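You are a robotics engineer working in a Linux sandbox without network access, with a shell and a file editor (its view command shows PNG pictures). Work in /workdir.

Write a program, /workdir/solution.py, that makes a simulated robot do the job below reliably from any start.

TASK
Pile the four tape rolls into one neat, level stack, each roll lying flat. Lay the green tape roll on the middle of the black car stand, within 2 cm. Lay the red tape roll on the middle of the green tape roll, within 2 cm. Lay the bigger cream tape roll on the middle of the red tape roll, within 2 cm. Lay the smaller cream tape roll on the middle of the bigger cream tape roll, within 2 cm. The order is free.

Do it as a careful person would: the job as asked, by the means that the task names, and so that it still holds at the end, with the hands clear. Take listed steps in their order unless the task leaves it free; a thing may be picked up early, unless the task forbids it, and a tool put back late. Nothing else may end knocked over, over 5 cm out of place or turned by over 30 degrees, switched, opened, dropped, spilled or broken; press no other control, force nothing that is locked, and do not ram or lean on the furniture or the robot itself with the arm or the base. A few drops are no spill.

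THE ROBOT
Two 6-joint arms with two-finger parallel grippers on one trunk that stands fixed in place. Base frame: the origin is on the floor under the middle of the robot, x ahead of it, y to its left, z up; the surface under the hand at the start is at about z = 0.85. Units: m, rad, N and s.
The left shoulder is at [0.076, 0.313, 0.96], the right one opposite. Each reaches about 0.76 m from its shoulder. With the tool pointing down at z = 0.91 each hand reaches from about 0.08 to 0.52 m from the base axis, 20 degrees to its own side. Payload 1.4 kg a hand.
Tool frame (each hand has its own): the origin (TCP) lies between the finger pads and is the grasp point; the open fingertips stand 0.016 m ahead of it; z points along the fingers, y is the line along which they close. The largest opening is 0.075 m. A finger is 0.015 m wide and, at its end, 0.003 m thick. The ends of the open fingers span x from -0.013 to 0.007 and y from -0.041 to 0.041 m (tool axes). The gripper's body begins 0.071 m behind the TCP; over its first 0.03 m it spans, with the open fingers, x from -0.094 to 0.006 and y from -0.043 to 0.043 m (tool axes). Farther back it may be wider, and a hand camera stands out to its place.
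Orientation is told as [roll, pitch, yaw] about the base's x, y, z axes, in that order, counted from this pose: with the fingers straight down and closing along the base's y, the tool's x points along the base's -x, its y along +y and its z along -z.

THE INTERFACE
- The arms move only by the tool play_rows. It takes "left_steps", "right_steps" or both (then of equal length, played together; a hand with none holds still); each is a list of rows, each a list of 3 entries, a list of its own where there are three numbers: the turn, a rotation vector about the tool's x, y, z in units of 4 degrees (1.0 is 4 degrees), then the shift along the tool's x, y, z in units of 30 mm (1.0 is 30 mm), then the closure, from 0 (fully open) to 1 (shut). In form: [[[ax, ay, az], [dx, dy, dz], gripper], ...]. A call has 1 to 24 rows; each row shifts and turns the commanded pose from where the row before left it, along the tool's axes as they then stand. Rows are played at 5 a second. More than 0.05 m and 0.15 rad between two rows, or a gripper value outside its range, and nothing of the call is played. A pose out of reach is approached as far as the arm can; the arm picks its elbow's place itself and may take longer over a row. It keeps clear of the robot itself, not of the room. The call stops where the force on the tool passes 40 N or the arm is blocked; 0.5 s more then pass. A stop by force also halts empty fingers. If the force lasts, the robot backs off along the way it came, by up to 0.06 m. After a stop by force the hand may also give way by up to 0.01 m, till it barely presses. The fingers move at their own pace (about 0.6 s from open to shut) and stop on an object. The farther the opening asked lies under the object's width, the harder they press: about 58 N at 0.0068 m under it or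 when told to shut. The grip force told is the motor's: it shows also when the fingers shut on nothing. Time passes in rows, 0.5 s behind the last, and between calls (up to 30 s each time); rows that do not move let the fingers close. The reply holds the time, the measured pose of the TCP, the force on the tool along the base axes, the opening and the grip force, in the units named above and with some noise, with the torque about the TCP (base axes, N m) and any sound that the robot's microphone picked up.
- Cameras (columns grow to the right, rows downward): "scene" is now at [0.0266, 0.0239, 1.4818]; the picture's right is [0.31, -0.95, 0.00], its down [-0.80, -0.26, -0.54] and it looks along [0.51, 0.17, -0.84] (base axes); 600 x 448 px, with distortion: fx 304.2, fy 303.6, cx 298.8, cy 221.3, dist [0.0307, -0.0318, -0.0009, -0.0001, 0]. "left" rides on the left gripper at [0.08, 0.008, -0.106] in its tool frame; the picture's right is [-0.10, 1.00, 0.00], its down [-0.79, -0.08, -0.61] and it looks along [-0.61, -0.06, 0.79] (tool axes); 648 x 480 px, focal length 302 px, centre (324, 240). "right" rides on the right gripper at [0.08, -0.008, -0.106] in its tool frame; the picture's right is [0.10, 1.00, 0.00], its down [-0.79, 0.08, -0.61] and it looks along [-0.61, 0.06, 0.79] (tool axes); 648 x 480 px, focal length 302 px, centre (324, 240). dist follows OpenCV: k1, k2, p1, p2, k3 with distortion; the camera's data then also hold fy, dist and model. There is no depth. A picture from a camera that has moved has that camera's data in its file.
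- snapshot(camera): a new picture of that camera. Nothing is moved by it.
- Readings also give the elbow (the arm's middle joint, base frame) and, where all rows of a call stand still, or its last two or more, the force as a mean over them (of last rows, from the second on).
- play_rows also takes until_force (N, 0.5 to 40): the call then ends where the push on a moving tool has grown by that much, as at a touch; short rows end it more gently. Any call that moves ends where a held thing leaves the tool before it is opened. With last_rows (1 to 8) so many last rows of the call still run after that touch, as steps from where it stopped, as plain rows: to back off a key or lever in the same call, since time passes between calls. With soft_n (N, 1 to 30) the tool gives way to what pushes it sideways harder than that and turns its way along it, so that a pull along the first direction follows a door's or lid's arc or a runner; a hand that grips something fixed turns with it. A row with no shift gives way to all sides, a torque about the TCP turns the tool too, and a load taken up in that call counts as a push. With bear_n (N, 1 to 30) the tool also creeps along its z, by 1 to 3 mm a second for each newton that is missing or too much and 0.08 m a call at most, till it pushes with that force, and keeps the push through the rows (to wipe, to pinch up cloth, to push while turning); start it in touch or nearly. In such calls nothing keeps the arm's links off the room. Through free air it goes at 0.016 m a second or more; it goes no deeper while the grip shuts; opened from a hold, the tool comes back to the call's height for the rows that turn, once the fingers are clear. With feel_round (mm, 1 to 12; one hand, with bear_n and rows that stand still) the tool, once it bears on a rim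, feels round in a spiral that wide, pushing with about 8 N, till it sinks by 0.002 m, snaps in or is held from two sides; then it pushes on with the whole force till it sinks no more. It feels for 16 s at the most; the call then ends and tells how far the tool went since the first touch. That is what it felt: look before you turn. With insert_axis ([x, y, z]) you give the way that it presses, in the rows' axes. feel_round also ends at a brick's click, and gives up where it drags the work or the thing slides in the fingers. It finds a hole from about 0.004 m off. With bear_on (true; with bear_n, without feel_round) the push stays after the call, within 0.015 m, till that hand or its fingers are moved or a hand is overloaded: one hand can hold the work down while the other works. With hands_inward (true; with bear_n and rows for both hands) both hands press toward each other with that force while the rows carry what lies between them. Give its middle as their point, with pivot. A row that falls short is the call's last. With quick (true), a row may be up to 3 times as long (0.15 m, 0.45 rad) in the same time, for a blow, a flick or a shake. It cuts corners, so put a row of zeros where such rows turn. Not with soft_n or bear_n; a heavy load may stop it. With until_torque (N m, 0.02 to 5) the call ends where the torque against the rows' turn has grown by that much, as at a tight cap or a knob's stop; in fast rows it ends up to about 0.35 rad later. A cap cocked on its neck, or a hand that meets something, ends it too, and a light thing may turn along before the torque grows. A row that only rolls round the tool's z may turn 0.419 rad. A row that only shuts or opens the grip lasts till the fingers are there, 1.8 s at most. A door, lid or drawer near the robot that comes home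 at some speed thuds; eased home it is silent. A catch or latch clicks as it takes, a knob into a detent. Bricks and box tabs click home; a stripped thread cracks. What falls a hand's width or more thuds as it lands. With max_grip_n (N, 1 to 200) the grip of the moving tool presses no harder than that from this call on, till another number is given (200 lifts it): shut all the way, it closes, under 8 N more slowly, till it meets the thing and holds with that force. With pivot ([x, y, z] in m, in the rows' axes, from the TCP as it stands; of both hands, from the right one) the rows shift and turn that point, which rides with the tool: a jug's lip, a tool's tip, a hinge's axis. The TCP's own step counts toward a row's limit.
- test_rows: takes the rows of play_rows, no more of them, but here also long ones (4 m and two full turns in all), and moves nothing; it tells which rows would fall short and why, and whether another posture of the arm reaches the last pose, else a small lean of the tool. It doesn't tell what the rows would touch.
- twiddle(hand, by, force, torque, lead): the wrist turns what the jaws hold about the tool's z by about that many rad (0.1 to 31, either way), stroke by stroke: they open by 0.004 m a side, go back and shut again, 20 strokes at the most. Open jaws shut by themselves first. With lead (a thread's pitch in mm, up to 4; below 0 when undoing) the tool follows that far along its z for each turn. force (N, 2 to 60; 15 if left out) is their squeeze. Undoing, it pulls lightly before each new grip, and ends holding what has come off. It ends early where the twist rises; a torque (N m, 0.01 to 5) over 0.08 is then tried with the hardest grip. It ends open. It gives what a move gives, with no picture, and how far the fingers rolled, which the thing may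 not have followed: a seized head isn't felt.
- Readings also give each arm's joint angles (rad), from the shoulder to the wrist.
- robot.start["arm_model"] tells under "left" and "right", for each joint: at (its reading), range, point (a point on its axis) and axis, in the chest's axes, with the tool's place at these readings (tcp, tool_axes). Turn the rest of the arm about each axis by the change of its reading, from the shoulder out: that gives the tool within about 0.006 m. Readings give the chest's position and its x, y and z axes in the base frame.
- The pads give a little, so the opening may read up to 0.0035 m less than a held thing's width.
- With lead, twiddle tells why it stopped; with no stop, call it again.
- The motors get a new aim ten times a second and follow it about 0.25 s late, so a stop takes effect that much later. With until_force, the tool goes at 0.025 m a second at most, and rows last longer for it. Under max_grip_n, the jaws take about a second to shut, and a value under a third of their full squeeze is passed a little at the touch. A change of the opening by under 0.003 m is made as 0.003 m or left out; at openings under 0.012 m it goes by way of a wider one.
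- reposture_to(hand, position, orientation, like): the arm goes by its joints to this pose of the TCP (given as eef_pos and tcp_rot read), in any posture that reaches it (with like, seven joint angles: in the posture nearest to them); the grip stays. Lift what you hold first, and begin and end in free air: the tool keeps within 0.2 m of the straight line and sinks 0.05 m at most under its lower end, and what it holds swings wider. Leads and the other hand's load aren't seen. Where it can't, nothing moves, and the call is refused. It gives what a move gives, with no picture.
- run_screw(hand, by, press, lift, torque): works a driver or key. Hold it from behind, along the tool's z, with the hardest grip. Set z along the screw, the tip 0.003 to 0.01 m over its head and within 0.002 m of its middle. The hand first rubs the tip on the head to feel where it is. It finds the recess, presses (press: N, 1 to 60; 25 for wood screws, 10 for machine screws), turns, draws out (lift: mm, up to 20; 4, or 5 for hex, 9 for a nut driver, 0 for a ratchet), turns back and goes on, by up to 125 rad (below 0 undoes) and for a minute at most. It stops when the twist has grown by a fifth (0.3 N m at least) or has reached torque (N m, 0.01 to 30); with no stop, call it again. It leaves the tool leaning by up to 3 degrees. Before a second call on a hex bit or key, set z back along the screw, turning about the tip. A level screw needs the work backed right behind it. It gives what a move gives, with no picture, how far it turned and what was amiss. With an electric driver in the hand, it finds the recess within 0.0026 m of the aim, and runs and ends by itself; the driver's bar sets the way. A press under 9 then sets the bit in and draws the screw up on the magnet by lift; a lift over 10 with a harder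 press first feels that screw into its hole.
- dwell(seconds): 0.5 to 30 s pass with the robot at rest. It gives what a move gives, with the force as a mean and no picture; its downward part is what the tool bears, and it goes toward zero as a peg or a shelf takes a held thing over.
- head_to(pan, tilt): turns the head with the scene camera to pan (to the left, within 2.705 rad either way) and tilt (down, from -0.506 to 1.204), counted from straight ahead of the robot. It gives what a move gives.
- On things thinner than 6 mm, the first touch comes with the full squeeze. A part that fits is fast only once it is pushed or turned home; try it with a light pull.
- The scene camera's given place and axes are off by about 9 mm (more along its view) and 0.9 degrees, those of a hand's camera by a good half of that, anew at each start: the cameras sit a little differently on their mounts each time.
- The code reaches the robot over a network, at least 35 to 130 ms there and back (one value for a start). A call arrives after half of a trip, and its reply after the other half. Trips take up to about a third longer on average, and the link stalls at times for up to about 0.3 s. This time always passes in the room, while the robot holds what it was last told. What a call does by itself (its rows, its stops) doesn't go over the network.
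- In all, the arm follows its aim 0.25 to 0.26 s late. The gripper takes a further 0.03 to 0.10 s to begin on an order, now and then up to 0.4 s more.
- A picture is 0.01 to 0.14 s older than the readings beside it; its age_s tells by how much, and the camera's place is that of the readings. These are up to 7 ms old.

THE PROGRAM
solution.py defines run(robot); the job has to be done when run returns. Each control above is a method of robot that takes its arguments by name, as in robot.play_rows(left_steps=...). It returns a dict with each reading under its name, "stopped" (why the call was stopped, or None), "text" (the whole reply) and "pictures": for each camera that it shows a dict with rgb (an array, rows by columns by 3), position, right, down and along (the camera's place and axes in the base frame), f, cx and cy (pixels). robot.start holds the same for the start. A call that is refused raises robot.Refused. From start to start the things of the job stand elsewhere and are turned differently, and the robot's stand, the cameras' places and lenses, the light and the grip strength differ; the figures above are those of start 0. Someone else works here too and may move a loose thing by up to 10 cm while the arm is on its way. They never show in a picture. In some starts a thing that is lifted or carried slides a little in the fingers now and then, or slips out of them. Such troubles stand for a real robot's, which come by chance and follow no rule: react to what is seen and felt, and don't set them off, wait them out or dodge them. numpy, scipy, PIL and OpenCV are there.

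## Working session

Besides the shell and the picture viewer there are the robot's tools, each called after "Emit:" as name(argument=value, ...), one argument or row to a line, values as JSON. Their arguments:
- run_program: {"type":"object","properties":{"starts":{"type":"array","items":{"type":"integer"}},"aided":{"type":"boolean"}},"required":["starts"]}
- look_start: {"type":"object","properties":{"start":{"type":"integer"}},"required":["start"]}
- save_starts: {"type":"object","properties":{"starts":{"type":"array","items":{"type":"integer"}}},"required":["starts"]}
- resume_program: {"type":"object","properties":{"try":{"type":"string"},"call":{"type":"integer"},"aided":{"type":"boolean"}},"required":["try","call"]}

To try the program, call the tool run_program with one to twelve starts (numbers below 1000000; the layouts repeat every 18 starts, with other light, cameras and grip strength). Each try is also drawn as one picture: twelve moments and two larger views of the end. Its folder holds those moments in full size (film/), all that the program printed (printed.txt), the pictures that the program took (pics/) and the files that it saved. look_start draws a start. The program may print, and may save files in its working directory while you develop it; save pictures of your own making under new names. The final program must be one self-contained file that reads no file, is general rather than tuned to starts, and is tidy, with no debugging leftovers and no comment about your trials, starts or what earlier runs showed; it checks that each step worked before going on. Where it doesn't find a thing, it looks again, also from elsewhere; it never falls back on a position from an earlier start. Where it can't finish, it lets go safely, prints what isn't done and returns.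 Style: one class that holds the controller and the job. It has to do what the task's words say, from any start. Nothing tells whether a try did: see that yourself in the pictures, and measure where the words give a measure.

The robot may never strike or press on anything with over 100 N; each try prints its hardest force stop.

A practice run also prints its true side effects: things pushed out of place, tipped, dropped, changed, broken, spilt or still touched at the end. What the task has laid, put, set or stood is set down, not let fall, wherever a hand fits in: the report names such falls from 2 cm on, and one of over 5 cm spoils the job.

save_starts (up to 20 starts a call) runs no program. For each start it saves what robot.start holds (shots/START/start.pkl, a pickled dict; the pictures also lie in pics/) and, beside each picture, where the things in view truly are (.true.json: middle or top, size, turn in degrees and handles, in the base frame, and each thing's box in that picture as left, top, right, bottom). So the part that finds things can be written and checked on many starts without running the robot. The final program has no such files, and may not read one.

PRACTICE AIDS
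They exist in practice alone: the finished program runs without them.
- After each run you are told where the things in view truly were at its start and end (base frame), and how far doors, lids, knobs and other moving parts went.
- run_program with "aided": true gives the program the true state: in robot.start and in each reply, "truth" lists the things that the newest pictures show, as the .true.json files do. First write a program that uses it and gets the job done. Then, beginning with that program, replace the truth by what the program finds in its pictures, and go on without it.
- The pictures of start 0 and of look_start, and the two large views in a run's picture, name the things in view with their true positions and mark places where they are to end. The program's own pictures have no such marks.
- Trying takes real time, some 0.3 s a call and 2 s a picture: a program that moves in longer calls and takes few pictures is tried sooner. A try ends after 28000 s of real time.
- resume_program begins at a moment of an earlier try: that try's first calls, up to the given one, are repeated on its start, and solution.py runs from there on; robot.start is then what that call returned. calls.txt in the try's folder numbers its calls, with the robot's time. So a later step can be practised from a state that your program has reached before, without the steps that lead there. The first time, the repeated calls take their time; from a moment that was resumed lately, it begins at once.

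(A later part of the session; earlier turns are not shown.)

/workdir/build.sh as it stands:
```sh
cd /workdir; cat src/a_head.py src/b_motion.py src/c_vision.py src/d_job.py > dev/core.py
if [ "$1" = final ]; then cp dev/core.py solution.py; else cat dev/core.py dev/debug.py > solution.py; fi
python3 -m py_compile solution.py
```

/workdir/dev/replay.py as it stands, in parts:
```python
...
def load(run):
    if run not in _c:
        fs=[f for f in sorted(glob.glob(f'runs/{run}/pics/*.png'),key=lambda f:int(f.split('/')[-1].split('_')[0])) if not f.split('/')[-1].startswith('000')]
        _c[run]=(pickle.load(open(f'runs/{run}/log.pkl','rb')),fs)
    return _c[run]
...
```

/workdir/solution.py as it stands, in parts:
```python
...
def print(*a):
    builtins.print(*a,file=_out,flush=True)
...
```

```bash
cd /workdir; for d in runs/030_*; do echo "== $d"; grep -E "Looking again|!!|no longer|Trouble|Not done|place \(array" $d/out.txt | cut -c1-170; grep "car stand:" $d/out.txt | sed 's/lean.*//' | cut -c15-; done; echo; echo low supports; grep -hE "^    (green|red|big|small|held)" runs/030_*/out.txt | grep -oE "sup [0-9.]+" | awk '{print $2}' | sort -n | head -12 | tr '\n' ' '
```

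```text
== runs/030_start188
 [ 0.3399 -0.0542  0.9033] d [-6.6 -2.3  1.4] sl 0 sup 0.82 shown 0.49 sc 0.66 
 [ 0.3416 -0.0538  0.9036] d [1.8 0.4 0.2] sl 0 sup 0.84 shown 0.47 sc 0.66 
 [ 0.3407 -0.0549  0.9031] d [-0.9 -1.1 -0.4] sl 0 sup 0.84 shown 0.47 sc 0.66 
 [ 0.3411 -0.0539  0.9032] d [ 0.  -0.  -0.1] sl 0 sup 0.93 shown 0.74 sc 0.66 
== runs/030_start199
Looking again: the car stand is not where it was.
 [ 0.4622 -0.0297  0.9111] d [ 1.4 -2.4  8.7] sl 0 sup 0.98 shown 0.59 sc 0.74 
 [ 0.4636 -0.0317  0.9117] d [ 1.4 -2.   0.6] sl 0 sup 1.00 shown 0.66 sc 0.74 
 [ 0.4634 -0.0316  0.911 ] d [-0.1  0.1 -0.7] sl 0 sup 0.96 shown 0.62 sc 0.74 
 [ 0.4626 -0.0304  0.9112] d [-0.8  1.2  0.2] sl 0 sup 0.98 shown 0.64 sc 0.74 
 [ 0.4623 -0.0309  0.9109] d [-0.  0. -0.] sl 0 sup 1.00 shown 0.63 sc 0.74 
== runs/030_start200
Looking again: the red roll is not where it was.
 [ 0.4539 -0.0033  0.9078] d [ 0.1 -1.3  6.1] sl 0 sup 0.88 shown 0.62 sc 0.72 
 [ 0.4544 -0.0033  0.9087] d [0.5 0.1 0.9] sl 0 sup 0.90 shown 0.63 sc 0.72 
 [ 0.4551 -0.0026  0.9081] d [ 0.7  0.6 -0.6] sl 0 sup 0.82 shown 0.65 sc 0.72 
 [ 0.4554 -0.0024  0.9093] d [0.3 0.2 1.1] sl 0 sup 0.85 shown 0.65 sc 0.72 
 [ 0.4548 -0.003   0.9084] d [-0.6 -0.6 -0.9] sl 0 sup 0.88 shown 0.65 sc 0.72 
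 [ 0.4558 -0.0034  0.9075] d [-0.   0.   0.1] sl 2 sup 0.95 shown 0.68 sc 0.72 
== runs/030_start202
 [ 0.4621 -0.026   0.9048] d [-4.5 -4.5  2.8] sl 0 sup 0.93 shown 0.54 sc 0.68 
 [ 0.4603 -0.0224  0.9062] d [-1.8  3.7  1.4] sl 0 sup 0.96 shown 0.56 sc 0.75 
 [ 0.4617 -0.0202  0.9058] d [ 1.4  2.2 -0.4] sl 0 sup 0.92 shown 0.57 sc 0.75 
 [ 0.4608 -0.0215  0.9058] d [-0.9 -1.3  0.1] sl 0 sup 0.92 shown 0.57 sc 0.75 
 [ 0.4597 -0.0225  0.9055] d [-1.1 -1.  -0.3] sl 0 sup 0.90 shown 0.59 sc 0.75 
 [ 0.4601 -0.022   0.9059] d [0.4 0.5 0.3] sl 0 sup 0.90 shown 0.58 sc 0.75 
 [ 0.461  -0.0211  0.9064] d [0.9 0.9 0.5] sl 0 sup 0.88 shown 0.58 sc 0.75 
 [ 0.4605 -0.0209  0.9053] d [-0.   0.   0.1] sl 0 sup 0.97 shown 0.45 sc 0.75 
== runs/030_start203
Looking again: the big cream roll is not where it was.
 [ 0.3761 -0.0904  0.9075] d [ 1.7 -4.1  5.8] sl 0 sup 0.94 shown 0.75 sc 0.81 
 [ 0.3771 -0.0905  0.9076] d [ 1.  -0.   0.1] sl 0 sup 0.97 shown 0.75 sc 0.81 
 [ 0.3758 -0.0886  0.9074] d [-1.3  1.9 -0.2] sl 0 sup 1.00 shown 0.74 sc 0.81 
 [ 0.376  -0.0882  0.907 ] d [ 0.2  0.4 -0.4] sl 0 sup 0.97 shown 0.76 sc 0.81 
 [ 0.3757 -0.0891  0.907 ] d [-0.  0.  0.] sl 0 sup 0.93 shown 0.91 sc 0.81 
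== runs/030_start204
Looking again: the big cream roll is not where it was.
 [ 0.3359 -0.1208  0.9038] d [ 5.  -0.1  1.3] sl 0 sup 0.94 shown 0.81 sc 0.84 
 [ 0.3356 -0.1204  0.9037] d [-0.3  0.4 -0.1] sl 0 sup 0.92 shown 0.78 sc 0.84 
 [ 0.3356 -0.1203  0.9038] d [-0.1  0.1  0.1] sl 0 sup 0.89 shown 0.75 sc 0.84 
 [ 0.3349 -0.1198  0.9036] d [ 0. -0. -0.] sl 0 sup 0.96 shown 0.90 sc 0.84 
== runs/030_start206
 [ 0.3401 -0.0549  0.9035] d [-2.5 -3.   1.9] sl 0 sup 0.89 shown 0.55 sc 0.56 
 [ 0.3436 -0.0574  0.9038] d [ 3.6 -2.5  0.3] sl 0 sup 0.89 shown 0.57 sc 0.59 
 [ 0.3435 -0.0567  0.9035] d [-0.1  0.7 -0.3] sl 0 sup 0.94 shown 0.60 sc 0.59 
 [ 0.3437 -0.0566  0.9036] d [0.1 0.2 0. ] sl 0 sup 0.94 shown 0.65 sc 0.59 
 [ 0.3438 -0.0574  0.9033] d [ 0.  -0.  -0.2] sl 1 sup 0.98 shown 0.68 sc 0.59 
== runs/030_start209
 [ 0.4952 -0.1627  0.9033] d [-28.8  17.    0.9] sl 0 sup 0.89 shown 0.49 sc 0.69 
 [ 0.4959 -0.1594  0.9039] d [0.7 3.2 0.6] sl 0 sup 0.95 shown 0.69 sc 0.76 
 [ 0.4961 -0.1589  0.9036] d [ 0.2  0.6 -0.3] sl 0 sup 0.92 shown 0.67 sc 0.76 
 [ 0.4967 -0.1607  0.9036] d [ 0.6 -1.9  0.1] sl 0 sup 0.97 shown 0.69 sc 0.76 
 [ 0.4965 -0.1595  0.9045] d [-0.2  1.2  0.9] sl 0 sup 0.97 shown 0.67 sc 0.76 
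 [ 0.4963 -0.1588  0.9039] d [-0.2  0.7 -0.7] sl 0 sup 0.95 shown 0.69 sc 0.76 
 [ 0.4958 -0.1593  0.903 ] d [ 0. -0. -0.] sl 0 sup 0.96 shown 0.84 sc 0.76 
== runs/030_start213
 [ 0.4156 -0.0698  0.9003] d [-5.9  2.4 -1.2] sl 0 sup 0.97 shown 0.85 sc 1.00 
 [ 0.4149 -0.0689  0.9002] d [-0.7  0.9 -0.1] sl 0 sup 0.94 shown 0.79 sc 1.00 
 [ 0.4148 -0.0694  0.9003] d [-0.  -0.5  0. ] sl 0 sup 0.92 shown 0.77 sc 1.00 
 [ 0.415  -0.0693  0.9   ] d [0. 0. 0.] sl 0 sup 0.96 shown 0.89 sc 1.00 
== runs/030_start215
 [0.4361 0.0132 0.9043] d [ 0.2 -3.   1.9] sl 0 sup 0.84 shown 0.70 sc 0.58 
 [0.4322 0.0141 0.9053] d [-3.9  0.9  1.1] sl 0 sup 0.86 shown 0.68 sc 0.52 
 [0.4334 0.0146 0.9046] d [ 1.2  0.6 -0.7] sl 0 sup 0.80 shown 0.69 sc 0.52 
 [0.433  0.0146 0.9052] d [-0.4 -0.   0.5] sl 0 sup 0.79 shown 0.68 sc 0.52 
 [0.4344 0.0145 0.9044] d [-0.   0.   0.2] sl 2 sup 0.85 shown 0.84 sc 0.52 
== runs/030_start224
Looking again: the big cream roll is not where it was.
 [ 0.3413 -0.0543  0.9038] d [-1.1  7.8  1.2] sl 0 sup 0.89 shown 0.49 sc 0.61 
 [ 0.3419 -0.0535  0.9037] d [ 0.6  0.8 -0.1] sl 0 sup 0.88 shown 0.62 sc 0.61 
 [ 0.3429 -0.0534  0.9044] d [1.  0.1 0.7] sl 0 sup 0.82 shown 0.56 sc 0.61 
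 [ 0.3423 -0.0527  0.9036] d [0. 0. 0.] sl 0 sup 0.93 shown 0.74 sc 0.61 
== runs/030_start233
 [0.4358 0.0115 0.9054] d [-1.7 -7.4  3.8] sl 0 sup 0.86 shown 0.62 sc 0.55 
 [0.4346 0.0097 0.904 ] d [-1.2 -1.8 -1.4] sl 0 sup 0.83 shown 0.63 sc 0.55 
 [0.4349 0.0117 0.9043] d [0.3 2.  0.3] sl 0 sup 0.85 shown 0.57 sc 0.55 
 [0.4356 0.0126 0.9042] d [ 0.6  0.9 -0.1] sl 0 sup 0.85 shown 0.58 sc 0.55 
 [0.4353 0.0122 0.9045] d [-0.3 -0.4  0.3] sl 0 sup 0.87 shown 0.57 sc 0.55 
 [0.4363 0.0106 0.9052] d [ 0.  0. -0.] sl 1 sup 0.91 shown 0.70 sc 0.55 

low supports
0.65 0.66 0.67 0.67 0.70 0.70 0.70 0.71 0.71 0.72 0.72 0.72 
```

```bash
cd /workdir && python - <<'E'
import re,pickle,numpy as np
for s in (199,200,203,204,224):
    L=pickle.load(open(f'runs/030_start{s}/log.pkl','rb')); k=0
    for line in open(f'runs/030_start{s}/out.txt'):
        m=re.match(r' #(\d+)',line)
        if m: k=int(m[1])
        if 'not where it was' in line:
            sc=[l for l in L if l['cam']=='scene']; a=[l for l in sc if l['k']<k][-1]; b=[l for l in sc if l['k']>k][0]
            f=lambda l:[(t['name'][:9],np.array(t['centre'])) for t in l['truth'] if 'tape' in t['name'] or 'stand' in t['name']]
            A=f(a); print(s,line.strip(),[(n,round(1e3*min(np.linalg.norm(c-d) for m,d in A if m==n))) for n,c in f(b)])
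E
sh build.sh final; python -m pyflakes solution.py 2>/dev/null; awk 'length>115' solution.py | wc -l; grep -nE "open\(|import " solution.py; sed -n 900,975p solution.py; cp solution.py final_v8.py
```

```text
199 Looking again: the car stand is not where it was. [('insulatin', 426), ('car stand', 91), ('insulatin', 0), ('masking t', 0), ('lining ta', 0)]
200 Looking again: the red roll is not where it was. [('insulatin', 0), ('car stand', 0), ('insulatin', 73), ('masking t', 0), ('lining ta', 0)]
203 Looking again: the big cream roll is not where it was. [('insulatin', 0), ('car stand', 0), ('insulatin', 0), ('masking t', 78), ('lining ta', 0)]
204 Looking again: the big cream roll is not where it was. [('insulatin', 0), ('car stand', 0), ('insulatin', 0), ('masking t', 89), ('lining ta', 0)]
224 Looking again: the big cream roll is not where it was. [('insulatin', 0), ('car stand', 0), ('insulatin', 0), ('masking t', 95), ('lining ta', 0)]
0
6:import cv2
7:import numpy as np
8:from scipy.spatial.transform import Rotation
        self.travel(side, self.within_reach(side, position, axes, 0.02))
        return self.look(side)

    def matches(self, view, name, places, on_bench=False):
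        """The thing fitted to the picture at each of the places that explain it well."""
        starts, found = self.search(view, name, places, STAND_TURNS if name == STAND else FLAT, on_bench), []
        if name in self.fallen:
            raised = places + UP * (ROLLS[name]["radius"] - ROLLS[name]["height"] / 2)
            starts += self.search(view, name, raised, RIM_TURNS, on_bench)
        # A hand's camera sees only a part of the stand, often against the dark floor: edges alone count.
        by_edges = view["side"] and name == STAND
        least_support = 0.65 if by_edges else 0.55
        least_shown = 0.6 if view["side"] and on_bench else 0.2
        for start in starts:
            if by_edges:
                thing = self.fit(view, start, 0.012, 0.04, (16, 13, 10, 8) + REACHES)
            elif view["side"]:
                thing = self.fit(view, start, 0.012, 0.05)
            elif name == STAND:
                thing = self.fit(self.behind(view, self.stacked_on(start)), start, [0.01, 0.01, 0.001], 0.002)
            else:
                thing = self.fit(view, start, [0.01, 0.01, 0.0005], 0.002, (3, 2.5, 2, 2))
            merit = 2 * thing["evidence"] if by_edges else thing["score"] + thing["support"]
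            if thing["support"] > least_support and thing["shown"] > least_shown and merit > LEAST_MERIT:
                found.append(dict(thing, merit=merit, rough=not view["side"]))
        return found

    def stacked_on(self, stand):
        return [dict(name=name, at=stand["at"] + offset, pose=np.eye(3), rough=True)
                for name, offset in zip(ORDER, self.stack)]

    @staticmethod
    def best(found):
        return max(found, key=lambda thing: thing["merit"], default=None)

    def find_near(self, view, name, middle, reach):
        """Find a thing around where it is expected. A hand's camera also judges its height."""
        heights = around(0.016, 0.008) if view["side"] else [0.0]
        offsets = around(reach, self.search_step(name))
        return self.best(self.matches(view, name, middle + grid(offsets, offsets, heights)))

    @staticmethod
    def search_step(name):
        return 0.007 if name == STAND else 0.002 if ROLLS[name]["tint"] == "cream" else 0.004

    def find_anywhere(self, view, name, layers=0, others=()):
        """Find a thing on the bench, the stand or a layer of the stack.

        A likeness that isn't sure counts for less where the hands have missed the thing.
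        """
        step = self.search_step(name)
        height = STAND_HEIGHT if name == STAND else ROLLS[name]["height"] / 2
        places = grid(np.arange(*WORK_AREA[0], step), np.arange(*WORK_AREA[1], step), [BENCH_Z + height])
        distances = np.linalg.norm(np.abs(places[:, :2]) - ARM_AXIS[:2], axis=1)
        places = places[distances < (FARTHEST_STAND if name == STAND else FARTHEST_ROLL)]
        if name == STAND and self.stand_proven:
            places = places[np.linalg.norm(places - self.things[STAND]["at"], axis=1) < FARTHEST_MOVE]
        found = self.matches(self.behind(view, [self.things[other] for other in others]), name, places, True)
        if name != STAND:
            stand, (length, width) = self.things[STAND], STAND_PLATES[0][:2]
            places = [stand["at"] + grid(around(length, step), around(width, step), [height]) @ stand["pose"].T]
            if layers:
                top = self.things[ORDER[layers - 1]]
                places.append(self.seat(name, top) + grid(around(0.024, step), around(0.024, step), [0.0]))
            found += self.matches(view, name, np.vstack(places))
        for thing in found:
            misses = sum(other == name and np.linalg.norm(at - thing["at"]) < 0.02
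                         for other, at in self.false_leads)
            thing["doubts"] = misses if thing["merit"] < SURE_MERIT else 0
            thing["merit"] -= 0.4 * thing["doubts"]
        return self.best([dict(thing, rough=True) for thing in found if thing["doubts"] < 2])

    def missing(self, seen):
        """What the next step needs and hasn't been seen, or None."""
        height = len(self.stack)
        needed = [STAND] + ORDER[max(height - 1, 0):height + (not self.held)]
```

```bash
cd /workdir && cmp solution.py final_v8.py && wc -l solution.py && ls runs | tail -5
```

```text
1409 solution.py
030_start209
030_start213
030_start215
030_start224
030_start233
```

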